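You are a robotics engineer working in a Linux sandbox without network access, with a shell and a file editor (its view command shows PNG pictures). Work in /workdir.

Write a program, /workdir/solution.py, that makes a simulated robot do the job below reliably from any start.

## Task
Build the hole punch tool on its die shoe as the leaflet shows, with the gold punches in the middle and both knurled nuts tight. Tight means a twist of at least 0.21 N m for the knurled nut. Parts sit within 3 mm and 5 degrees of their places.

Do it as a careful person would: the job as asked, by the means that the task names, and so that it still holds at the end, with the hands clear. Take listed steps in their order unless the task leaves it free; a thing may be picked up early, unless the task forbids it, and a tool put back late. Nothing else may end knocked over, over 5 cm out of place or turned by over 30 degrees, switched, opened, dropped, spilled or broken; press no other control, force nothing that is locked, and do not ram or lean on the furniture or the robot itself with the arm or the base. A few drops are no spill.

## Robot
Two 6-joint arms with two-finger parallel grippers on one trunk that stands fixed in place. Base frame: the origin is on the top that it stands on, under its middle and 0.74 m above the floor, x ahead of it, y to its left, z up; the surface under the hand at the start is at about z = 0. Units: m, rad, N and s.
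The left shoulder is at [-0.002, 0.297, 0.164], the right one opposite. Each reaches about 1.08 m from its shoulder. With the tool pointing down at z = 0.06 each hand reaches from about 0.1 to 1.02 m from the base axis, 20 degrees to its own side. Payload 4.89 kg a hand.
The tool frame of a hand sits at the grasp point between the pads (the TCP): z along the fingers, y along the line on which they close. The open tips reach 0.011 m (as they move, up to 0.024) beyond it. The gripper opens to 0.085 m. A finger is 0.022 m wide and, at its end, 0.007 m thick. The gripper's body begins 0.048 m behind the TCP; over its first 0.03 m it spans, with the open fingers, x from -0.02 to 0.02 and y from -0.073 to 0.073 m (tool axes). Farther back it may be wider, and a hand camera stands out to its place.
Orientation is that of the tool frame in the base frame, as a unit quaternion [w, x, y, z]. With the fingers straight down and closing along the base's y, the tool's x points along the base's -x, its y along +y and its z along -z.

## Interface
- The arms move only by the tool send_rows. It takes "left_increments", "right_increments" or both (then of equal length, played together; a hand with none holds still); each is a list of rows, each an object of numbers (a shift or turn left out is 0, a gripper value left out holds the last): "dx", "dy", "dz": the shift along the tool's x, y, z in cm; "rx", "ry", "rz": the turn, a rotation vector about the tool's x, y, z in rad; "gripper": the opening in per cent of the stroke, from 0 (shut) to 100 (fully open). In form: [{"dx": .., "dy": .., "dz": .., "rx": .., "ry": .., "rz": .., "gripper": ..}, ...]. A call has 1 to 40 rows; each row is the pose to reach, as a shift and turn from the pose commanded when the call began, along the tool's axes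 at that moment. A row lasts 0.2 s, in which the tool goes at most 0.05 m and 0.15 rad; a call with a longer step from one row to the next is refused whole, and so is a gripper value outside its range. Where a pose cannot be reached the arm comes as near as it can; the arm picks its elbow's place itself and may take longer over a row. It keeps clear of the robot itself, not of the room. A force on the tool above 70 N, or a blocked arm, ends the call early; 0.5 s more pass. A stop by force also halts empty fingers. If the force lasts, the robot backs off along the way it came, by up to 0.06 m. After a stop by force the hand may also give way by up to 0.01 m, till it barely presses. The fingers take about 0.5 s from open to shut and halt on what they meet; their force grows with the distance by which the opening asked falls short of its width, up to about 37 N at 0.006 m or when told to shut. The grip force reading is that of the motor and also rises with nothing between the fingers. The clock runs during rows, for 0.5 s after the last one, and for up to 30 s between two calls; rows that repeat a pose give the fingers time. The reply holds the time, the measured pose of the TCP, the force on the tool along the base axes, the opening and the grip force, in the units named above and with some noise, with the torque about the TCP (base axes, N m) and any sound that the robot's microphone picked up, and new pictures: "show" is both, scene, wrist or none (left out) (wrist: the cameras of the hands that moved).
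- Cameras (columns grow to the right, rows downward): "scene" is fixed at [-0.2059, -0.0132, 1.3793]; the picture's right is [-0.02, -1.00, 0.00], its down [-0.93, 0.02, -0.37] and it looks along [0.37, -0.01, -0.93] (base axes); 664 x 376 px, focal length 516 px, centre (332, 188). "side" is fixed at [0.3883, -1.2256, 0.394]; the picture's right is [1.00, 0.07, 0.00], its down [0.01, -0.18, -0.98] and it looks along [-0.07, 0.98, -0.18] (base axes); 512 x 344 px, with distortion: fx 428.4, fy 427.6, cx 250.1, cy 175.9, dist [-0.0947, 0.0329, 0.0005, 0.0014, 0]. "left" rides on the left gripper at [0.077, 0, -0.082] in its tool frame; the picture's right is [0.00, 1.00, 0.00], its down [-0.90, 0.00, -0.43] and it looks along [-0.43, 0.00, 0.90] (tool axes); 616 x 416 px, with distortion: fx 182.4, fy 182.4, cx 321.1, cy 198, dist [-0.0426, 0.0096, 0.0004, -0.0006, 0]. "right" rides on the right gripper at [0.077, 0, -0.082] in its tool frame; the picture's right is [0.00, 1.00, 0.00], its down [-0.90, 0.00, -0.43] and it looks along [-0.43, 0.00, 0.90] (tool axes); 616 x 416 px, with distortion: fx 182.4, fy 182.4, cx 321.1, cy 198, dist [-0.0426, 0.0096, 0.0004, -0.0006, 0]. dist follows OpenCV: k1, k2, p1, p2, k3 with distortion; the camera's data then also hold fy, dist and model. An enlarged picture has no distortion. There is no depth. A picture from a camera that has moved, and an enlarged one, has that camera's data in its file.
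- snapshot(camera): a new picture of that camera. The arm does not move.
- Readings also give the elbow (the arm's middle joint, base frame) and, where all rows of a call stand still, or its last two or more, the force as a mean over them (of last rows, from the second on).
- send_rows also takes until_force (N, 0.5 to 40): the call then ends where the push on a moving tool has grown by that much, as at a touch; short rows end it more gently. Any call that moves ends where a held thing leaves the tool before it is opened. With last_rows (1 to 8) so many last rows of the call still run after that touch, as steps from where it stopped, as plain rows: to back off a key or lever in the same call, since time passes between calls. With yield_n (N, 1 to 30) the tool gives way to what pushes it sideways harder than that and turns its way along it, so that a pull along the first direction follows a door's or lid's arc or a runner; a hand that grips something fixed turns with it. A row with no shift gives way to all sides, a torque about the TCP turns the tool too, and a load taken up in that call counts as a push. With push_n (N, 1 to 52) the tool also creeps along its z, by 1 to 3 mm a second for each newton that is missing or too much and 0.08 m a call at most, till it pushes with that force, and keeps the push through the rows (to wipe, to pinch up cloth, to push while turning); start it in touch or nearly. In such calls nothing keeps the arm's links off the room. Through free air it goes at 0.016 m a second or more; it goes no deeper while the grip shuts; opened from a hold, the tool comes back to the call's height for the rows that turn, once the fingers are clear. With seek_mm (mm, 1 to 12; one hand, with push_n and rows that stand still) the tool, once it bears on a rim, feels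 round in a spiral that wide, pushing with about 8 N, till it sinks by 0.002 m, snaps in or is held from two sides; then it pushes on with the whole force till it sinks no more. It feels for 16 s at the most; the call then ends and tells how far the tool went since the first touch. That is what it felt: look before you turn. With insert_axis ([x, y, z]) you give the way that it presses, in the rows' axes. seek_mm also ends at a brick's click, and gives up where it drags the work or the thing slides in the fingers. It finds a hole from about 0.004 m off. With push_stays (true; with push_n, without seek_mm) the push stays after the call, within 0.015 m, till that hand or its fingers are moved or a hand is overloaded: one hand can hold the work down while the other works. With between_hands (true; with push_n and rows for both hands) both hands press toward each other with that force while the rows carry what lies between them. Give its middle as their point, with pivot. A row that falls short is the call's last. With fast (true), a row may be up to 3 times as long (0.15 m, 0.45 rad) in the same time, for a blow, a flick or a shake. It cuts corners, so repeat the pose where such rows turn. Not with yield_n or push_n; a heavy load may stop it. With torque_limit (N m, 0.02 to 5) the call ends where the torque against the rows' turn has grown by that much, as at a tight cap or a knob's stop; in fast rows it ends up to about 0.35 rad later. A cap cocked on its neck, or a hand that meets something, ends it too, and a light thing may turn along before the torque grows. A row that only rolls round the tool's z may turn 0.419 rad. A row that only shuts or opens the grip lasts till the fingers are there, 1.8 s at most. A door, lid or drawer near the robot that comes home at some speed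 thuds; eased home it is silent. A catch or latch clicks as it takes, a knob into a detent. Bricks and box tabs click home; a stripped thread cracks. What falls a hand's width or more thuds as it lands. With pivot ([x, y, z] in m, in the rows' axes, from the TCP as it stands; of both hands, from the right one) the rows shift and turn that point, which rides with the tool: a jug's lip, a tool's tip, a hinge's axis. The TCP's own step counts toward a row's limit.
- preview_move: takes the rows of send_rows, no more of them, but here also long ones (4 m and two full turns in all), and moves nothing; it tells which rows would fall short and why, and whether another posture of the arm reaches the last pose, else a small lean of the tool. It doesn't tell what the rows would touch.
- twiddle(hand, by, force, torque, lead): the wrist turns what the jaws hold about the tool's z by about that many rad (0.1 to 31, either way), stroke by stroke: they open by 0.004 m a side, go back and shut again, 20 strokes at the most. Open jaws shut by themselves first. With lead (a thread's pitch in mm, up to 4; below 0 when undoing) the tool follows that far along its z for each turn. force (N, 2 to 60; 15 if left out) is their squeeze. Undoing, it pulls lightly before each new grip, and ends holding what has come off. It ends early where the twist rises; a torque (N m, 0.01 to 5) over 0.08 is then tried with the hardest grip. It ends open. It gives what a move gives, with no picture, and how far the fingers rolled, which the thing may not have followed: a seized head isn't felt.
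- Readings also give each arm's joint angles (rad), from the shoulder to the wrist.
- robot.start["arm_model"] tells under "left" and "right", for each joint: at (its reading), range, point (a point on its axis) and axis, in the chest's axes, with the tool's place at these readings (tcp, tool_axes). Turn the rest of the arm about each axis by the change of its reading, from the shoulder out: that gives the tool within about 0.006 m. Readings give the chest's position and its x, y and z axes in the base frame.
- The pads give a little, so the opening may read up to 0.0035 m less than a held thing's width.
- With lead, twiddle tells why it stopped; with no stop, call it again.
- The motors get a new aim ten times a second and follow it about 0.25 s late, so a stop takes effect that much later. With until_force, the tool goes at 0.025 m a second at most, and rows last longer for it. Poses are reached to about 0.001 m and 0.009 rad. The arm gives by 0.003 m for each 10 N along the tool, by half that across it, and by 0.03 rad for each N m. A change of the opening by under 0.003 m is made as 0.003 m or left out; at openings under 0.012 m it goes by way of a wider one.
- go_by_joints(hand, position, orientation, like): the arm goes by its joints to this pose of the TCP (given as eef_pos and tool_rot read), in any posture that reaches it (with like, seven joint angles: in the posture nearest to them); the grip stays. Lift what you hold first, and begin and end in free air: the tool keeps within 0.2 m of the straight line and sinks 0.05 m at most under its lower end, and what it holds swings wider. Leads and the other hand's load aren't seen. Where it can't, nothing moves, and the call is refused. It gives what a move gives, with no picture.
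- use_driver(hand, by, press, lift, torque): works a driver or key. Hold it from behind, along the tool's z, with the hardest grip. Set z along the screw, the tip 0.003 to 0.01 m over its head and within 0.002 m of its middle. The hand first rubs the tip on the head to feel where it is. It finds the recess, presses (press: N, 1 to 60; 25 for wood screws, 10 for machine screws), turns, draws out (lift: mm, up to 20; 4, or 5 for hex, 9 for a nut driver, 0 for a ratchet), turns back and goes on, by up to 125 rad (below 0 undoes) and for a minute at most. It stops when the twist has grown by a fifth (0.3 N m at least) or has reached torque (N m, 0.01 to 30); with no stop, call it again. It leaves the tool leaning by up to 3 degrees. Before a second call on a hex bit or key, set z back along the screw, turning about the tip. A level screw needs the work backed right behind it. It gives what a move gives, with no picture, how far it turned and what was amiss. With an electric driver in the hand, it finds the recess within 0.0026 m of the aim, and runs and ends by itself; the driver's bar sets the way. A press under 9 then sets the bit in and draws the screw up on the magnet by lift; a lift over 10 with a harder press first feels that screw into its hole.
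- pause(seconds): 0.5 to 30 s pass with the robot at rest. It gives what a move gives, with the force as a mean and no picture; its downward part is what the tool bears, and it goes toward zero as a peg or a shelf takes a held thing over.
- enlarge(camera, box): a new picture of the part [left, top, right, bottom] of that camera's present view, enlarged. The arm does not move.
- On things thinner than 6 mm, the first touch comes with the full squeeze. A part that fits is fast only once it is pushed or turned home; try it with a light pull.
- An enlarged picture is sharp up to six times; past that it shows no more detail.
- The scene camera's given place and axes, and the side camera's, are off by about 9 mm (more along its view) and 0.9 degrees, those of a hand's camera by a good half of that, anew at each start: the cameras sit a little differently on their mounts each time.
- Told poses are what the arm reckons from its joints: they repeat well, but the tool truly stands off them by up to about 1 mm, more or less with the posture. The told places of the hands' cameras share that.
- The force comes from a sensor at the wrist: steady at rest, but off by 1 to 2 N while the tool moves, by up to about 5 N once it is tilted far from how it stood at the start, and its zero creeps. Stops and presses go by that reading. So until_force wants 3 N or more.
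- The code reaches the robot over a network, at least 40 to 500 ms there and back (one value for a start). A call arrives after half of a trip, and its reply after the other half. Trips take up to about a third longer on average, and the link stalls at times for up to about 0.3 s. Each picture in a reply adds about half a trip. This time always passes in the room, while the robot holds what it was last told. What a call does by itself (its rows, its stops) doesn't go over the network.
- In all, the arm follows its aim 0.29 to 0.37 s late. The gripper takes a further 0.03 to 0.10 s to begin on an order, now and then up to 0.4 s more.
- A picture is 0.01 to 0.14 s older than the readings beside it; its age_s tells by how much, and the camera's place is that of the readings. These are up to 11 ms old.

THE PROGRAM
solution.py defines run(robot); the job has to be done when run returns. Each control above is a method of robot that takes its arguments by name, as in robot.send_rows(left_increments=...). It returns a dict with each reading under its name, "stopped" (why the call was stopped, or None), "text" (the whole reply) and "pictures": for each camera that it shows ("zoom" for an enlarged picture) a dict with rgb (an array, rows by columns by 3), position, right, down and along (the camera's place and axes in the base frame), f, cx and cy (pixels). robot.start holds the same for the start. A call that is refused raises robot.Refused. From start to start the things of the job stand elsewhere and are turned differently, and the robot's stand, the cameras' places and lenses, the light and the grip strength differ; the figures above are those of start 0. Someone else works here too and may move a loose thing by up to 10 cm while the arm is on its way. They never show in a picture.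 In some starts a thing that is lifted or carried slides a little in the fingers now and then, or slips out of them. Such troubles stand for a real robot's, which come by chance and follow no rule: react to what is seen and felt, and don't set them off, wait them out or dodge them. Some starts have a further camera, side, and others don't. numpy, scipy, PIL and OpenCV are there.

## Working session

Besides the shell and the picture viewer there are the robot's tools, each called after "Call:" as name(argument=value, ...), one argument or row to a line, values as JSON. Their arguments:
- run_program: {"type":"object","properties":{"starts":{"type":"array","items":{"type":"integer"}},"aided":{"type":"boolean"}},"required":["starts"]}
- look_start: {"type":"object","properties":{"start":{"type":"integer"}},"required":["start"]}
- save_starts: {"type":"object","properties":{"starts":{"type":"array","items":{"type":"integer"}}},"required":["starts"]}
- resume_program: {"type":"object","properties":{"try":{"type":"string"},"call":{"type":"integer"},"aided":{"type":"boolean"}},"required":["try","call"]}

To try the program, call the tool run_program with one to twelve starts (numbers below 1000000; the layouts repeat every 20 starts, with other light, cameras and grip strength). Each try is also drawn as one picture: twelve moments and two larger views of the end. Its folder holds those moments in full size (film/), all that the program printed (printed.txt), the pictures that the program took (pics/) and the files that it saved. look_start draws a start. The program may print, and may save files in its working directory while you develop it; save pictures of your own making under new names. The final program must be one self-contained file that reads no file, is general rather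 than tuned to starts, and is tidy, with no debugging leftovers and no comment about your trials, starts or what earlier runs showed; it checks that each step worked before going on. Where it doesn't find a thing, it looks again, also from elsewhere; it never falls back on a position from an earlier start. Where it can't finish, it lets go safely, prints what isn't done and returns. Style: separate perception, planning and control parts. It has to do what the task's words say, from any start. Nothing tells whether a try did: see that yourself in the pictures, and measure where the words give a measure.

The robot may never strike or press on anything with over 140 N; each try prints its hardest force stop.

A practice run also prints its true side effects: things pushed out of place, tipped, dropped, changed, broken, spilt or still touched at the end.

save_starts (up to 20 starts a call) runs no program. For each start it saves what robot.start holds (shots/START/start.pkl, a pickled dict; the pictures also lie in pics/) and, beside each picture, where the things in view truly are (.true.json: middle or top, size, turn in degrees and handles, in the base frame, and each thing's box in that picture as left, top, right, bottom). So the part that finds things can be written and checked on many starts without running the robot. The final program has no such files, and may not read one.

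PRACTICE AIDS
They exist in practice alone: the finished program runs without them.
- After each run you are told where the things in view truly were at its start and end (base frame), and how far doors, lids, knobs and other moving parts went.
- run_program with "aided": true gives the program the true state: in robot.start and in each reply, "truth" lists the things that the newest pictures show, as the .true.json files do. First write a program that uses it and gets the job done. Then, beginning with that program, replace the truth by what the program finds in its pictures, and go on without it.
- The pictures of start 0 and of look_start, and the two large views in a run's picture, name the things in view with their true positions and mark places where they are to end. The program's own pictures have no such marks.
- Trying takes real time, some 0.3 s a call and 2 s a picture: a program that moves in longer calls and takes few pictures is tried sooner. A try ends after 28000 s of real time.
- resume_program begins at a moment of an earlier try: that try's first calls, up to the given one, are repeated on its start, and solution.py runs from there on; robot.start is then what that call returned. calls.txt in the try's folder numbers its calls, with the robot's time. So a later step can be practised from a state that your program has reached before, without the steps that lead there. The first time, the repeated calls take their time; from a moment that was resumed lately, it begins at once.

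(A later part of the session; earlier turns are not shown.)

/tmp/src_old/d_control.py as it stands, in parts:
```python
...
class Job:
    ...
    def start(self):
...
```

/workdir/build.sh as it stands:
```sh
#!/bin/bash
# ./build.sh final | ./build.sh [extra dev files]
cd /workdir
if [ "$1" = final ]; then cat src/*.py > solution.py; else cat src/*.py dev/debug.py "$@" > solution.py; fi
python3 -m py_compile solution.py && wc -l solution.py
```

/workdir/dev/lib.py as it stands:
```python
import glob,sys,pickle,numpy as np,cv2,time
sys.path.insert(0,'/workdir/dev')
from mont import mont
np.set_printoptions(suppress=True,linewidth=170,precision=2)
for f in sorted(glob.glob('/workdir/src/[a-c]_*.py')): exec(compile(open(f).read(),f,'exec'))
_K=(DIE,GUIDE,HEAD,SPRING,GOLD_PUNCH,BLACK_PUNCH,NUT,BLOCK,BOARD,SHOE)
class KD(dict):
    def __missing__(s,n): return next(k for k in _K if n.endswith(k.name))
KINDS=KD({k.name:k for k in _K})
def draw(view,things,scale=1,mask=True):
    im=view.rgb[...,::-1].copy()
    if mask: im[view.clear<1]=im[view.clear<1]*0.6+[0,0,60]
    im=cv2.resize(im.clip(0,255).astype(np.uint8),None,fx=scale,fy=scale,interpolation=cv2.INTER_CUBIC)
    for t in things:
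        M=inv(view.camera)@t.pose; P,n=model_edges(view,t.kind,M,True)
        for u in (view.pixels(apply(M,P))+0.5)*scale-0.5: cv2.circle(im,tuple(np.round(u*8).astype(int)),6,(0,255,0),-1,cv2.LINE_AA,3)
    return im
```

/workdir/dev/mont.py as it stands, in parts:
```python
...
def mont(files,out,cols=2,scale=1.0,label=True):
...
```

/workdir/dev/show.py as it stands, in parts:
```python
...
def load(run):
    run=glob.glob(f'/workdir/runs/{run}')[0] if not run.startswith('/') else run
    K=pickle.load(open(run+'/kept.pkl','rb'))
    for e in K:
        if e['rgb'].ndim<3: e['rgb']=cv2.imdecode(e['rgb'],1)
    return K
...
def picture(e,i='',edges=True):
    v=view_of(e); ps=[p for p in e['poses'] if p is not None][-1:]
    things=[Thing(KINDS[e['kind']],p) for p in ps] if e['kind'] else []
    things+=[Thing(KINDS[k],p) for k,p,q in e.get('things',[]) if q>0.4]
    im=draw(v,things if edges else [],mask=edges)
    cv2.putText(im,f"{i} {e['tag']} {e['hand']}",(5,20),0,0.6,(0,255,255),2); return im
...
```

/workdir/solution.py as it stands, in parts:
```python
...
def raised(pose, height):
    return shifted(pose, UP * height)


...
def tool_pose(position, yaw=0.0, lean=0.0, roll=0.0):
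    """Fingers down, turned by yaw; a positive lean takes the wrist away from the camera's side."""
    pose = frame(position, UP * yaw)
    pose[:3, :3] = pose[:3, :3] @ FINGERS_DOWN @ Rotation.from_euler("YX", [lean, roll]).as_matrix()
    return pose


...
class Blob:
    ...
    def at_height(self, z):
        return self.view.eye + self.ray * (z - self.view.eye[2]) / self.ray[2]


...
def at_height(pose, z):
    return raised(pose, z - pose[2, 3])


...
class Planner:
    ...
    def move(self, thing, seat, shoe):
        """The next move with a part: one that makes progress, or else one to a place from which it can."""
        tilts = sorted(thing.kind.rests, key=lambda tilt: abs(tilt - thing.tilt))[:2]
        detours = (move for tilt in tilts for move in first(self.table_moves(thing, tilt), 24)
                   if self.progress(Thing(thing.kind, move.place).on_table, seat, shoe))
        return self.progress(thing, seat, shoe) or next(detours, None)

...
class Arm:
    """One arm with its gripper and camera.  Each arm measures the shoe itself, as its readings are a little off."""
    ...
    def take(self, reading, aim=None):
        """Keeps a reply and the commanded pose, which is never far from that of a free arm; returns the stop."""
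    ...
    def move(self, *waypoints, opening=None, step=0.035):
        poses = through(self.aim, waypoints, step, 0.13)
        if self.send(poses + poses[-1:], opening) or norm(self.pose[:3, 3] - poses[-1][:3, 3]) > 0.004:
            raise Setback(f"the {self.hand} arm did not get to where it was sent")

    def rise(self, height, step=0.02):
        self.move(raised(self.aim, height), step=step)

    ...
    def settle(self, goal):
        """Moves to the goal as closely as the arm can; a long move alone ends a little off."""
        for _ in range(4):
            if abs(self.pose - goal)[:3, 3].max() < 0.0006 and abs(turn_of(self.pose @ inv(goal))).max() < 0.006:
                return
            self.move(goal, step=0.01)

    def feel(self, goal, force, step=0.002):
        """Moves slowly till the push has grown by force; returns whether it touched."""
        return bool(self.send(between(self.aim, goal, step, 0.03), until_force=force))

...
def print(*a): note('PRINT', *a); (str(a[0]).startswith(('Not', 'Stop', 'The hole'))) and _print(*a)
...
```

```bash
cd /workdir; python3 dev/stat.py 024 | awk '!s[$0]++'; grep -h "twist " runs/024_start2[13]/notes.txt | head -30; tail -5 runs/024_start21/printed.txt; ls runs/024_start21
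```

```text
024_start21 OK grip 23.70 seeks 0
  | grasp [75. 20.1 -0. ] w 30/54 | to table [ 240. -100. 8.5] [90. 20.1 -0. ]
  | grasp [90. 11.5 0. ] w 30/54 | to table [ 240. -100. 8.5] [90. 11.5 -0. ]
024_start23 OK grip 24.50 seeks 0
  slip at |  [329.3 183.1 140. ] [-0.1  0.1  0. ] w 0.0
 PRINT The guide plate: it slipped out of the fingers
 #40 solved 3 of 3 guide plate [306.2 257.7   6. ] tilt 0 yaw -95 q 0.95
024_start24 OK grip 31.80 seeks 0
  | grasp [-112.1 37.2 -0. ] w 50/74 | to table [200. 120. 6.] [-90. 37.2 -0. ]
  | grasp [75. 11.5 -0. ] w 30/54 | to table [ 380. -160. 8.5] [90. 11.5 -0. ]
024_start27 OK grip 38.60 seeks 0
  right spring #27 check_grasp [-0.   0.   2.4] q 0.72
  | grasp [75. 11.5 -0. ] w 30/54 | to table [ 300. -140. 8.5] [90. 11.5 -0. ]
024_start30 OK grip 35.70 seeks 0
  | grasp [-116. 45.8 -0. ] w 50/74 | to table [200. 140. 6.] [-90. 45.8 0. ]
  right spring #33 verify [-0.1 -0.   2.6] q 0.76
024_start32 OK grip 39.90 seeks 0
024_start33 OK grip 36.90 seeks 0
  die plate #21 confirm [-0.2 -0.8  0. ] q 0.0
 PRINT The die plate: it is not where it was
 #24 solved 3 of 3 die plate [218.  264.8   6. ] tilt 0 yaw 93 q 0.71
  left spring #41 verify [-0.2 -0.   3.4] q 0.85
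  head plate #67 confirm [0.5 2.5 0. ] q 0.98
  slip at |  [434.9 250.4  69.1] [-0.2 -0.2 -0.4] w 0.0
 PRINT The head plate: it slipped out of the fingers
 #71 solved 3 of 3 head plate [435.8 250.7   5.6] tilt 2 yaw -96 q 0.81
  | grasp [-96.2 0. -1.9] w 36/60 | to seat [330.4 19.3 81. ] [-90.4 0. -0. ]
  slip at |  [ 130.8 -129.6   81.3] [-0.3  0.5 -0.1] w 0.0
 PRINT The left nut: it slipped out of the fingers
 #90 solved 3 of 3 nut [ 133.9 -130.2   16.5] tilt 0 yaw 2 q 0.91
024_start36 OK grip 40.80 seeks 0
  right black punch #54 verify [-0.1  0.   2.9] q 0.8
  | grasp [75. 11.5 -0. ] w 30/54 | to table [ 420. -100. 8.5] [90. 11.5 -0. ]
024_start40 OK grip 35.70 seeks 0
  right spring #27 check_grasp [-0.   0.   2.3] q 0.79
  slip at | thud [315.8 142.1 140.3] [-0.3  0.3  0. ] w 0.0
 #40 solved 3 of 3 guide plate [308.6 206.4   6. ] tilt 0 yaw -105 q 0.93
    twist 9.4 0.30 False rolled 19.20 [329.2 -42.6 118.6]
    twist 5.3 0.30 False rolled 15.71 [329.5 -42.3 116. ]
      stop twist the twist at the wrist rose to the torque asked  |  [329.4 -42.2 115. ] [-0.4 -0.3  0.6] w 44.6
    twist 2.7 0.30 True rolled 2.25 [329.4 -42.2 115. ]
    twist 9.4 0.30 False rolled 19.02 [329.7  81.8 118.1]
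    twist 4.8 0.30 False rolled 15.71 [330.   81.6 115.2]
      stop twist the twist at the wrist rose to the torque asked  |  [329.6  81.9 115. ] [-0.3 -0.9 -0.1] w 44.9
    twist 1.9 0.30 True rolled 2.25 [329.6  81.9 115. ]
    twist 9.0 0.30 False rolled 19.20 [330.  -42.1 120.1]
    twist 5.3 0.30 False rolled 15.71 [329.9 -41.9 116.9]
      stop twist the twist at the wrist rose to the torque asked  |  [330.1 -42.1 116.1] [-0.2  0.1  0.7] w 44.4
    twist 2.1 0.30 True rolled 3.16 [330.1 -42.1 116.1]
    twist 9.0 0.30 False rolled 19.02 [330.3  81.6 120.7]
    twist 6.3 0.30 False rolled 15.71 [330.3  82.5 118.3]
    twist 3.9 0.30 False rolled 7.33 [330.5  80.8 116.7]
      stop twist the twist at the wrist rose to the torque asked  |  [329.6  81.4 116.7] [ 0.1 -0.1  0. ] w 44.4
    twist 2.3 0.28 True rolled 3.53 [329.6  81.4 116.7]
The hole punch tool is built and both nuts are tight.
calls.txt
film
film.png
kept.pkl
notes.txt
pics
printed.txt
solution.py
```

```bash
cd /workdir; tail -3 runs/024_start23/calls.txt | cut -c1-200; grep -E "^(right|left) nut|  move nut" runs/024_start23/notes.txt | cut -c1-200
cat > dev/torq.py <<'E'

def run(robot):
    arm = Arm(robot, 'right')
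    for p in ([0.3301, -0.0421, 0.1161], [0.3300, 0.0816, 0.1167]):
        t = tool_pose(p, np.pi / 2)
        arm.move(at_height(arm.aim, max(0.2, arm.aim[2, 3])), raised(t, 0.06), opening=0.05)
        arm.settle(raised(t, 0.06)); arm.feel(t, 6, 0.005); arm.settle(t)
        r = robot.twiddle(hand='right', by=3.0, torque=0.21, lead=1.25)
        arm.take(r)
        print(r['stopped'][-70:] if r['stopped'] else None, r.get('fingers rolled'))
        arm.rise(0.06)
E
cat src/*.py dev/torq.py > solution.py
```

```text
278 906.6 s send_rows
279 907.0 s enlarge
280 911.7 s send_rows
right nut 460.70 cpu 12.54
  move nut [ 182.1 -115.9   16.5] tilt 0 yaw 0 q 0.76 | grasp [90.  0. -0.] w 30/54 | to seat [330.3 -41.9  94.5] [90.  0. -0.]
left nut 655.30 cpu 13.10
  move nut [ 222.1 -175.7   16.5] tilt 0 yaw 0 q 0.81 | grasp [90.  0. -0.] w 30/54 | to seat [330.1  82.1  94.5] [90.  0. -0.]
```

Call:
resume_program(
  try="024_start23",
  call=280,
)

```text
start 23: the program crashed; ended at 912 s after 0 calls; force stops 0; side effects: none; picture: runs/025_start23/film.png
truly, at the start (base frame, m): black die plate middle [0.188, 0.223, 0.006], turned -89.0 degrees; silver guide plate middle [0.33, 0.258, 0.006], turned -82.0 degrees; blue head plate middle [0.402, 0.228, 0.005], turned -88.0 degrees; thin black punch middle [0.387, -0.145, 0.024], turned -97.0 degrees; thick gold punch middle [0.378, -0.217, 0.024], turned -97.0 degrees; thick gold punch middle [0.392, -0.11, 0.024], turned -97.0 degrees; thin black punch middle [0.383, -0.181, 0.024], turned -97.0 degrees; red die spring middle [0.227, -0.085, 0.023], turned -56.0 degrees; red die spring middle [0.267, -0.145, 0.023], turned -56.0 degrees; knurled nut middle [0.183, -0.115, 0.017],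 turned -56.0 degrees; knurled nut middle [0.223, -0.175, 0.017], turned -56.0 degrees; leaflet middle [0.591, -0.051, 0.133], turned -85.0 degrees; punch block middle [0.385, -0.163, 0.015], turned -97.0 degrees
truly, at the end (base frame, m): black die plate middle [0.33, 0.02, 0.026], turned -90.0 degrees; silver guide plate middle [0.33, 0.02, 0.056], turned -90.0 degrees; blue head plate middle [0.33, 0.02, 0.082], turned -90.0 degrees; thin black punch middle [0.33, 0.048, 0.056], turned -98.0 degrees; thick gold punch middle [0.331, 0.01, 0.056], turned -98.0 degrees; thick gold punch middle [0.33, 0.029, 0.056], turned -98.0 degrees; thin black punch middle [0.33, -0.009, 0.056], turned -98.0 degrees; red die spring middle [0.33, -0.042, 0.035], turned -67.0 degrees; red die spring middle [0.33, 0.082, 0.035], turned -68.0 degrees; knurled nut middle [0.33, -0.042, 0.095], turned -75.0 degrees; knurled nut middle [0.33, 0.082, 0.095], turned -74.0 degrees; punch block middle [0.385, -0.163, 0.015], turned -97.0 degrees; parts board middle [0.225, -0.13, 0.011], turned -56.0 degrees; leaflet middle [0.591, -0.051, 0.133], turned -85.0 degrees
Traceback (most recent call last):
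  File "solution.py", line 1672, in run
    arm = Arm(robot, 'right')
  File "solution.py", line 1129, in __init__
    self.lens = robot.start["pictures"][hand]
                ~~~~~~~~~~~~~~~~~~~~~~~^^^^^^
KeyError: 'right'
```

```bash
cd /workdir; python3 - <<'E'
s=open('dev/torq.py').read()
s=s.replace("    arm = Arm(robot, 'right')\n","""    robot.start['pictures'] = robot.snapshot(camera='right')['pictures']
    robot.start.setdefault('arm_model', {'right': {'point': [[0.06, -0.42, 0.0]]}})
    robot.start.setdefault('chest position', [0, 0, 0.164])
    arm = Arm(robot, 'right')
""")
open('dev/torq.py','w').write(s)
E
cat src/*.py dev/torq.py > solution.py
```

```text
(no output)
```

Call:
resume_program(
  try="024_start23",
  call=280,
)

```text
start 23: the program ran to its end; ended at 967 s after 18 calls; force stops 0; side effects: none; picture: runs/026_start23/film.png
truly, at the start (base frame, m): black die plate middle [0.188, 0.223, 0.006], turned -89.0 degrees; silver guide plate middle [0.33, 0.258, 0.006], turned -82.0 degrees; blue head plate middle [0.402, 0.228, 0.005], turned -88.0 degrees; thin black punch middle [0.387, -0.145, 0.024], turned -97.0 degrees; thick gold punch middle [0.378, -0.217, 0.024], turned -97.0 degrees; thick gold punch middle [0.392, -0.11, 0.024], turned -97.0 degrees; thin black punch middle [0.383, -0.181, 0.024], turned -97.0 degrees; red die spring middle [0.227, -0.085, 0.023], turned -56.0 degrees; red die spring middle [0.267, -0.145, 0.023], turned -56.0 degrees; knurled nut middle [0.183, -0.115, 0.017], turned -56.0 degrees; knurled nut middle [0.223, -0.175, 0.017], turned -56.0 degrees; leaflet middle [0.591, -0.051, 0.133], turned -85.0 degrees; punch block middle [0.385, -0.163, 0.015], turned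 -97.0 degrees
truly, at the end (base frame, m): black die plate middle [0.33, 0.02, 0.026], turned -90.0 degrees; silver guide plate middle [0.33, 0.02, 0.056], turned -90.0 degrees; blue head plate middle [0.33, 0.02, 0.082], turned -90.0 degrees; red die spring middle [0.33, -0.042, 0.035], turned -67.0 degrees; red die spring middle [0.33, 0.082, 0.035], turned -68.0 degrees; knurled nut middle [0.33, -0.042, 0.095], turned -75.0 degrees; knurled nut middle [0.33, 0.082, 0.095], turned -74.0 degrees; parts board middle [0.225, -0.13, 0.011], turned -56.0 degrees; punch block middle [0.385, -0.163, 0.015], turned -97.0 degrees; leaflet middle [0.591, -0.051, 0.133], turned -85.0 degrees
the twist at the wrist rose to the torque asked for 0.0
the twist at the wrist rose to the torque asked for 0.0
```

```bash
cd /workdir
./build.sh dev/inject.py; cp -r src /tmp/src_024
```

```text
1764 solution.py
```

Call:
run_program(
  starts=[110,112,113,4,100,116],
)

```text
start 110: the program ran to its end; ended at 1103 s after 637 calls; force stops 0; side effects: none; picture: runs/027_start110/film.png
truly, at the start (base frame, m): black die plate middle [0.177, 0.264, 0.006], turned -116.0 degrees; silver guide plate middle [0.307, 0.29, 0.006], turned -86.0 degrees; blue head plate middle [0.405, 0.243, 0.005], turned -83.0 degrees; thin black punch middle [0.465, -0.205, 0.024], turned -126.0 degrees; thick gold punch middle [0.422, -0.263, 0.024], turned -126.0 degrees; thick gold punch middle [0.486, -0.176, 0.024], turned -126.0 degrees; thin black punch middle [0.444, -0.234, 0.024], turned -126.0 degrees; red die spring middle [0.227, -0.072, 0.023], turned -72.0 degrees; red die spring middle [0.249, -0.14, 0.023], turned -72.0 degrees; knurled nut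 middle [0.176, -0.089, 0.017], turned -72.0 degrees; knurled nut middle [0.198, -0.157, 0.017], turned -72.0 degrees; leaflet middle [0.594, 0.108, 0.133], turned -99.0 degrees; punch block middle [0.454, -0.219, 0.015], turned -126.0 degrees
truly, at the end (base frame, m): black die plate middle [0.33, 0.02, 0.026], turned -90.0 degrees; silver guide plate middle [0.33, 0.02, 0.056], turned -90.0 degrees; blue head plate middle [0.33, 0.02, 0.082], turned -90.0 degrees; thin black punch middle [0.33, 0.049, 0.056], turned -146.0 degrees; thick gold punch middle [0.33, 0.011, 0.056], turned -133.0 degrees; thick gold punch middle [0.33, 0.029, 0.056], turned -56.0 degrees; thin black punch middle [0.33, -0.008, 0.056], turned -127.0 degrees; red die spring middle [0.33, -0.043, 0.035], turned -45.0 degrees; red die spring middle [0.33, 0.081, 0.035], turned -115.0 degrees; knurled nut middle [0.33, 0.082, 0.095], turned -105.0 degrees; knurled nut middle [0.33, -0.042, 0.095], turned -106.0 degrees; punch block middle [0.454, -0.219, 0.015], turned -126.0 degrees; parts board middle [0.214, -0.114, 0.011], turned -72.0 degrees; leaflet middle [0.594, 0.108, 0.133], turned -99.0 degrees
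The hole punch tool is built and both nuts are tight.

start 112: the program ran to its end; ended at 810 s after 374 calls; force stops 0; side effects: none; picture: runs/027_start112/film.png
truly, at the start (base frame, m): black die plate middle [0.234, 0.162, 0.006], turned -68.0 degrees; silver guide plate middle [0.336, 0.245, 0.006], turned -78.0 degrees; blue head plate middle [0.435, 0.257, 0.005], turned -78.0 degrees; thin black punch middle [0.401, -0.106, 0.024], turned -117.0 degrees; thick gold punch middle [0.369, -0.17, 0.024], turned -117.0 degrees; thick gold punch middle [0.417, -0.074, 0.024], turned -117.0 degrees; thin black punch middle [0.385, -0.138, 0.024], turned -117.0 degrees; red die spring middle [0.249, -0.156, 0.023], turned -110.0 degrees; red die spring middle [0.224, -0.223, 0.023], turned -110.0 degrees; knurled nut middle [0.199, -0.137, 0.017], turned -110.0 degrees; knurled nut middle [0.174, -0.205, 0.017], turned -110.0 degrees; leaflet middle [0.607, -0.073, 0.133], turned -85.0 degrees; punch block middle [0.393, -0.122, 0.015], turned -117.0 degrees
truly, at the end (base frame, m): black die plate middle [0.33, 0.02, 0.026], turned -90.0 degrees; silver guide plate middle [0.33, 0.02, 0.056], turned -90.0 degrees; blue head plate middle [0.435, 0.257, 0.005], turned -78.0 degrees; thin black punch middle [0.401, -0.106, 0.024], turned -117.0 degrees; thick gold punch middle [0.331, 0.01, 0.056], turned -116.0 degrees; thick gold punch middle [0.331, 0.029, 0.056], turned -165.0 degrees; thin black punch middle [0.385, -0.138, 0.024], turned -117.0 degrees; red die spring middle [0.329, 0.082, 0.035], turned 27.0 degrees; red die spring middle [0.33, -0.042, 0.035], turned -111.0 degrees; knurled nut middle [0.199, -0.137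, 0.017], turned -110.0 degrees; knurled nut middle [0.174, -0.205, 0.017], turned -110.0 degrees; punch block middle [0.393, -0.122, 0.015], turned -117.0 degrees; parts board middle [0.212, -0.18, 0.011], turned -110.0 degrees; leaflet middle [0.607, -0.073, 0.133], turned -85.0 degrees
Stopped: the left gold punch could not be fitted
Not done: left gold punch, right black punch, left black punch, head plate, right nut, left nut

start 113: the program ran to its end; ended at 846 s after 364 calls; force stops 0; side effects: none; picture: runs/027_start113/film.png
truly, at the start (base frame, m): black die plate middle [0.151, 0.194, 0.006], turned -90.0 degrees; silver guide plate middle [0.317, 0.229, 0.006], turned -106.0 degrees; blue head plate middle [0.435, 0.251, 0.005], turned -95.0 degrees; thin black punch middle [0.316, -0.204, 0.024], turned -71.0 degrees; thick gold punch middle [0.339, -0.272, 0.024], turned -71.0 degrees; thick gold punch middle [0.304, -0.17, 0.024], turned -71.0 degrees; thin black punch middle [0.327, -0.238, 0.024], turned -71.0 degrees; red die spring middle [0.212, -0.091, 0.023], turned -118.0 degrees; red die spring middle [0.178, -0.155, 0.023], turned -118.0 degrees; knurled nut middle [0.164, -0.066, 0.017], turned -118.0 degrees; knurled nut middle [0.131, -0.13, 0.017], turned -118.0 degrees; leaflet middle [0.624, -0.059, 0.133], turned -81.0 degrees; punch block middle [0.322, -0.221, 0.015], turned -71.0 degrees
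truly, at the end (base frame, m): black die plate middle [0.33, 0.02, 0.026], turned -90.0 degrees; silver guide plate middle [0.33, 0.02, 0.056], turned -90.0 degrees; blue head plate middle [0.33, 0.02, 0.082], turned -90.0 degrees; thin black punch middle [0.33, -0.009, 0.056], turned -72.0 degrees; thick gold punch middle [0.33, 0.03, 0.056], turned 165.0 degrees; thick gold punch middle [0.33, 0.01, 0.056], turned -72.0 degrees; thin black punch middle [0.33, 0.049, 0.056], turned -75.0 degrees; red die spring middle [0.33, -0.042, 0.035], turned -113.0 degrees; red die spring middle [0.33, 0.083, 0.035], turned -113.0 degrees; knurled nut middle [0.33, -0.042, 0.095], turned -140.0 degrees; knurled nut middle [0.33, 0.082, 0.095], turned -139.0 degrees; punch block middle [0.321, -0.221, 0.015], turned -71.0 degrees; parts board middle [0.172, -0.111, 0.011], turned -118.0 degrees; leaflet middle [0.624, -0.059, 0.133], turned -81.0 degrees
The hole punch tool is built and both nuts are tight.

start 4: the program ran to its end; ended at 809 s after 382 calls; force stops 0; side effects: none; picture: runs/027_start4/film.png
truly, at the start (base frame, m): black die plate middle [0.199, 0.26, 0.006], turned -112.0 degrees; silver guide plate middle [0.282, 0.281, 0.006], turned -90.0 degrees; blue head plate middle [0.415, 0.193, 0.005], turned -72.0 degrees; thin black punch middle [0.309, -0.229, 0.024], turned -76.0 degrees; thick gold punch middle [0.327, -0.299, 0.024], turned -76.0 degrees; thick gold punch middle [0.3, -0.194, 0.024], turned -76.0 degrees; thin black punch middle [0.318, -0.264, 0.024], turned -76.0 degrees; red die spring middle [0.191, -0.134, 0.023], turned -68.0 degrees; red die spring middle [0.218, -0.201, 0.023], turned -68.0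 degrees; knurled nut middle [0.141, -0.154, 0.017], turned -68.0 degrees; knurled nut middle [0.168, -0.221, 0.017], turned -68.0 degrees; leaflet middle [0.602, -0.064, 0.133], turned -95.0 degrees
truly, at the end (base frame, m): black die plate middle [0.33, 0.02, 0.026], turned -90.0 degrees; silver guide plate middle [0.33, 0.02, 0.056], turned -90.0 degrees; blue head plate middle [0.33, 0.019, 0.082], turned -90.0 degrees; thin black punch middle [0.33, -0.009, 0.056], turned -75.0 degrees; thick gold punch middle [0.33, 0.029, 0.056], turned -75.0 degrees; thick gold punch middle [0.33, 0.01, 0.056], turned -76.0 degrees; thin black punch middle [0.33, 0.048, 0.056], turned -75.0 degrees; red die spring middle [0.33, -0.042, 0.035], turned -68.0 degrees; red die spring middle [0.33, 0.082, 0.035], turned -68.0 degrees; knurled nut middle [0.33, 0.082, 0.095], turned -91.0 degrees; knurled nut middle [0.33, -0.042, 0.095], turned -78.0 degrees; punch block middle [0.314, -0.246, 0.015], turned -76.0 degrees; parts board middle [0.181, -0.177, 0.011], turned -69.0 degrees; leaflet middle [0.602, -0.064, 0.133], turned -95.0 degrees
The hole punch tool is built and both nuts are tight.

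start 100: the program ran to its end; ended at 829 s after 336 calls; force stops 0; side effects: none; picture: runs/027_start100/film.png
truly, at the start (base frame, m): black die plate middle [0.174, 0.135, 0.006], turned -75.0 degrees; silver guide plate middle [0.304, 0.244, 0.006], turned -110.0 degrees; blue head plate middle [0.405, 0.237, 0.005], turned -104.0 degrees; thin black punch middle [0.402, -0.221, 0.024], turned -60.0 degrees; thick gold punch middle [0.439, -0.283, 0.024], turned -60.0 degrees; thick gold punch middle [0.384, -0.19, 0.024], turned -60.0 degrees; thin black punch middle [0.421, -0.252, 0.024], turned -60.0 degrees; red die spring middle [0.244, -0.057, 0.023], turned -61.0 degrees; red die spring middle [0.279, -0.12, 0.023], turned -61.0 degrees; knurled nut middle [0.197, -0.083, 0.017], turned -61.0 degrees; knurled nut middle [0.231, -0.146, 0.017], turned -61.0 degrees; leaflet middle [0.604, 0.099, 0.133], turned -102.0 degrees; punch block middle [0.411, -0.236, 0.015], turned -60.0 degrees
truly, at the end (base frame, m): black die plate middle [0.33, 0.02, 0.026], turned -90.0 degrees; silver guide plate middle [0.33, 0.02, 0.056], turned -90.0 degrees; blue head plate middle [0.33, 0.02, 0.082], turned -90.0 degrees; thin black punch middle [0.33, -0.009, 0.056], turned -60.0 degrees; thick gold punch middle [0.33, 0.01, 0.056], turned -60.0 degrees; thick gold punch middle [0.33, 0.029, 0.056], turned -57.0 degrees; thin black punch middle [0.33, 0.048, 0.056], turned -59.0 degrees; red die spring middle [0.33, -0.042, 0.035], turned -67.0 degrees; red die spring middle [0.329, 0.081, 0.035], turned -68.0 degrees; knurled nut middle [0.33, 0.082, 0.095], turned -77.0 degrees; knurled nut middle [0.33, -0.042, 0.095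], turned -81.0 degrees; punch block middle [0.411, -0.236, 0.015], turned -59.0 degrees; parts board middle [0.239, -0.101, 0.011], turned -61.0 degrees; leaflet middle [0.604, 0.099, 0.133], turned -102.0 degrees
The hole punch tool is built and both nuts are tight.

start 116: the program ran to its end; ended at 771 s after 343 calls; force stops 0; side effects: none; picture: runs/027_start116/film.png
truly, at the start (base frame, m): black die plate middle [0.15, 0.176, 0.006], turned -76.0 degrees; silver guide plate middle [0.338, 0.289, 0.006], turned -82.0 degrees; blue head plate middle [0.514, 0.24, 0.005], turned -102.0 degrees; thin black punch middle [0.348, -0.197, 0.024], turned -115.0 degrees; thick gold punch middle [0.318, -0.263, 0.024], turned -115.0 degrees; thick gold punch middle [0.363, -0.165, 0.024], turned -115.0 degrees; thin black punch middle [0.333, -0.23, 0.024], turned -115.0 degrees; red die spring middle [0.231, -0.17, 0.023], turned -111.0 degrees; red die spring middle [0.205, -0.237, 0.023], turned -111.0 degrees; knurled nut middle [0.18, -0.15, 0.017], turned -111.0 degrees; knurled nut middle [0.154, -0.218, 0.017], turned -111.0 degrees; leaflet middle [0.613, -0.091, 0.133], turned -76.0 degrees; punch block middle [0.341, -0.214, 0.015], turned -115.0 degrees
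truly, at the end (base frame, m): black die plate middle [0.33, 0.02, 0.026], turned -90.0 degrees; silver guide plate middle [0.33, 0.02, 0.056], turned -90.0 degrees; blue head plate middle [0.33, 0.02, 0.082], turned -90.0 degrees; thin black punch middle [0.33, 0.048, 0.056], turned -114.0 degrees; thick gold punch middle [0.331, 0.01, 0.056], turned -105.0 degrees; thick gold punch middle [0.331, 0.029, 0.056], turned -114.0 degrees; thin black punch middle [0.33, -0.009, 0.056], turned -105.0 degrees; red die spring middle [0.33, 0.082, 0.035], turned -112.0 degrees; red die spring middle [0.331, -0.042, 0.035], turned -114.0 degrees; knurled nut middle [0.33, 0.082, 0.095], turned -130.0 degrees; knurled nut middle [0.33, -0.042, 0.095], turned -178.0 degrees; punch block middle [0.341, -0.214, 0.015], turned -115.0 degrees; parts board middle [0.193, -0.194, 0.011], turned -111.0 degrees; leaflet middle [0.613, -0.091, 0.133], turned -76.0 degrees
The hole punch tool is built and both nuts are tight.
```

```bash
cd /workdir; python3 dev/stat.py 027 | grep -v "on purpose" | awk '!s[$0]++' | cut -c1-150; grep -n "left gold punch" runs/027_start112/notes.txt | head -3
```

```text
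027_start4 OK grip 37.80 seeks 0
  | grasp [-112.1 28.6 -0. ] w 50/74 | to table [200. 120. 6.] [-90. 28.6 -0. ]
  right spring #31 check_grasp [-0.   0.  -2.2] q 0.69
  head plate #65 confirm [-2.4  0.8  0. ] q 0.33
 PRINT The head plate: it is not where it was
 #68 solved 3 of 3 head plate [394.3 247.4   6.1] tilt 3 yaw -71 q 0.83
  | grasp [-71.4 0. -3.1] w 36/60 | to seat [329.6 19.4 81. ] [-90.3 -0.1 -0. ]
  | grasp [75. 11.5 -0. ] w 30/54 | to table [ 380. -160. 8.5] [90. 11.5 -0. ]
027_start100 OK grip 44.30 seeks 0
 INJ drop die plate at [200.4 115.3 137.7]
 #25 solved 3 of 3 die plate [176.6 135.8   6. ] tilt 0 yaw -72 q 0.80
  right spring #35 check_grasp [0.  0.  2.1] q 0.84
 INJ drop spring at [295.6 -52.5 146.1]
 #45 solved 3 of 3 spring [287.7 -82.6  22.2] tilt 0 yaw 123 q 0.71
 INJ drop gold punch at [ 383.9 -189.1  132.8]
 #70 solved 3 of 3 gold punch [ 384.7 -190.4   24.8] tilt 0 yaw -1 q 0.67
  left nut #102 verify [0.2 0.  2.7] q 0.93
027_start110 OK grip 26.00 seeks 1
  | grasp [-116.1 45.8 -0. ] w 50/74 | to table [200. 140. 6.] [-90. 45.8 -0. ]
 INJ drop spring at [226.7 -71.6 146.4]
 #36 solved 3 of 3 spring [228.8 -70.8  22.2] tilt 0 yaw 138 q 0.80
 INJ drop spring at [306.6  18.5 147.6]
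 #51 solved 3 of 3 spring [183.8  29.7  12.5] tilt 85 yaw -93 q 0.69
  | grasp [-71.4 28.6 -0. ] w 24/48 | to seat [330.5 81.8 47. ] [-90. -56.7 -0. ]
  right gold punch #68 verify [0.3 0.  3.7] q 0.8
 PRINT The right gold punch: it is not seen on its seat
 #73 solved 3 of 3 gold punch [330.7  11.1  57.3] tilt 0 yaw 134 q 0.61
 INJ drop gold punch at [349.4   3.8 144.9]
 #83 solved 3 of 3 gold punch [455.4  28.5   6.3] tilt 84 yaw -123 q 0.84
 NO MOVE gold punch [455.4  28.5   6.3] tilt 84 yaw -123 q 0.84
  | grasp [ 5.1 0. -0. ] w 14/38 | to table [ 340. -160. 7.4] [90. -6.5 -0. ]
 #91 solved 3 of 3 gold punch [ 337.3 -159.6    6.5] tilt 82 yaw -77 q 0.77
  | grasp [ 87.8 -28.6 -0. ] w 14/38 | to seat [329.9 29.3 68. ] [135. 53.3 -0. ]
 INJ drop black punch at [ 464.7 -204.   144.6]
 #111 solved 2 of 3 black punch [372.4  82.4  50.5] tilt 0 yaw 2 q 0.11
 #114 solved 2 of 3 black punch [ 464.7 -204.    25.4] tilt 0 yaw 1 q 0.56
  right nut #129 check_grasp [-0.   0.   2.1] q 0.94
 INJ drop nut at [ 198.3 -156.8  143.3]
 #134 solved 3 of 3 nut [ 200.1 -157.1   16.5] tilt 0 yaw -43 q 0.69
 INJ drop nut at [241.9 -15.4 133.9]
 #149 solved 3 of 3 nut [216.6 -43.   16.5] tilt 0 yaw 24 q 0.70
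027_start112 FAILED grip 40.40 seeks 1
  die plate #21 confirm [-1.   2.3  0. ] q 0.01
 PRINT The die plate: it is not where it was
 #24 solved 3 of 3 die plate [232.8  68.    6. ] tilt 0 yaw -65 q 0.66
 INJ drop spring at [329.7  82.6 147.3]
 #44 solved 3 of 3 spring [241.7 -38.9  11.8] tilt 89 yaw 64 q 0.69
  | grasp [94.2 0. 1.2] w 30/54 | to table [ 320. -240. 11.6] [90. 0. -0.]
 #52 solved 3 of 3 spring [ 320.4 -240.4   12.1] tilt 88 yaw -57 q 0.72
  | grasp [-0.3 37.2 0. ] w 24/48 | to seat [329.7 82.6 41. ] [-45. -50.4 -0. ]
  left spring #57 check_grasp [-0.4 -0.  -0. ] q 0.46
  left spring #58 check_grasp [0.  0.  0.1] q 0.52
 INJ drop gold punch at [351.6   4.3 145.9]
 #77 solved 3 of 3 gold punch [417.3 -32.4   6.3] tilt 84 yaw 12 q 0.81
  | grasp [23.4 20.1 -0. ] w 14/20 | to table [ 340. -260. 7.] [90. 26.5 -0. ]
  left gold punch #82 check_grasp [-0.7 -0.3 -0.1] q 0.43
  left gold punch #83 check_grasp [-0.   0.5 -0. ] q 0.36
 #85 solved 3 of 3 gold punch [ 341.  -260.6    6.5] tilt 85 yaw 29 q 0.56
  | grasp [91.5 28.6 -0. ] w 14/38 | to seat [329.8 30.1 68. ] [ 90. -56.7 0. ]
  left gold punch #92 verify [ 0.  -0.  -4.6] q 0.52
 PRINT The left gold punch: it is not seen on its seat
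 #97 solved 3 of 3 gold punch [332.1  27.3  56.2] tilt 7 yaw -1 q 0.52
 NO MOVE gold punch [332.1  27.3  56.2] tilt 7 yaw -1 q 0.52
 SHOVE None
 PRINT The left gold punch: the fingers can't get at it
 PRINT Stopped: the left gold punch could not be fitted
 PRINT Not done: left gold punch, right black punch, left black punch, head plate, right nut, left nut
027_start113 OK grip 37.10 seeks 0
 INJ drop gold punch at [331.7 -37.7 164.2]
 #52 solved 3 of 3 gold punch [ 354.9 -129.9    6.2] tilt 83 yaw 28 q 0.77
  | grasp [76.9 0. -0. ] w 14/38 | to table [ 400. -160. 7.5] [90. 6.8 -0. ]
 #60 solved 3 of 3 gold punch [ 399.5 -161.6    6.2] tilt 83 yaw 37 q 0.75
  | grasp [89.8 28.6 -0. ] w 14/38 | to seat [329.8 29.3 68. ] [ 90. -54.6 -0. ]
 INJ drop head plate at [421.6 222.  141.9]
 #83 solved 3 of 3 head plate [434.2 247.1   5.6] tilt 2 yaw 85 q 0.86
  | grasp [-94.8 0. -1.9] w 36/60 | to seat [329.9 19.9 81. ] [-90. -0. 0.]
 PRINT The head plate: the fingers met something
 #89 solved 3 of 3 head plate [382.2 247.4   5.6] tilt 2 yaw 85 q 0.83
  | grasp [-95. 0. -1.6] w 36/60 | to seat [329.9 19.9 81. ] [-90. -0.1 0. ]
027_start116 OK grip 34.20 seeks 0
 INJ drop spring at [ 205.  -234.4  149. ]
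 #32 solved 3 of 3 spring [ 205.8 -238.5   22.2] tilt 0 yaw -81 q 0.88
  | grasp [75. 11.5 -0. ] w 30/54 | to table [ 420. -100. 8.5] [90. 11.5 -0. ]
 INJ drop nut at [ 361.2 -124.2   83.1]
 #82 solved 3 of 3 nut [ 331.6 -137.7    8.5] tilt 0 yaw 153 q 0.77
106:left gold punch 433.00 cpu 11.52
114:PRINT The left gold punch: dropped on purpose
121:left gold punch 465.30 cpu 12.32
```

```bash
cd /workdir/dev; python3 - <<'E'
from show import *
ims=[]
for run,idx in (('027_start112',[92,97,98,99]),('027_start110',[68]),('024_start33',[41]),('024_start36',[54]),('027_start100',[102]),('024_start30',[33])):
    K=load(run); ims+=[picture(K[i],f'{run[-3:]}/{i}') for i in idx]
mont(ims,'/workdir/pics/m.png',3,0.8)
E
```

```text
(no output)
```

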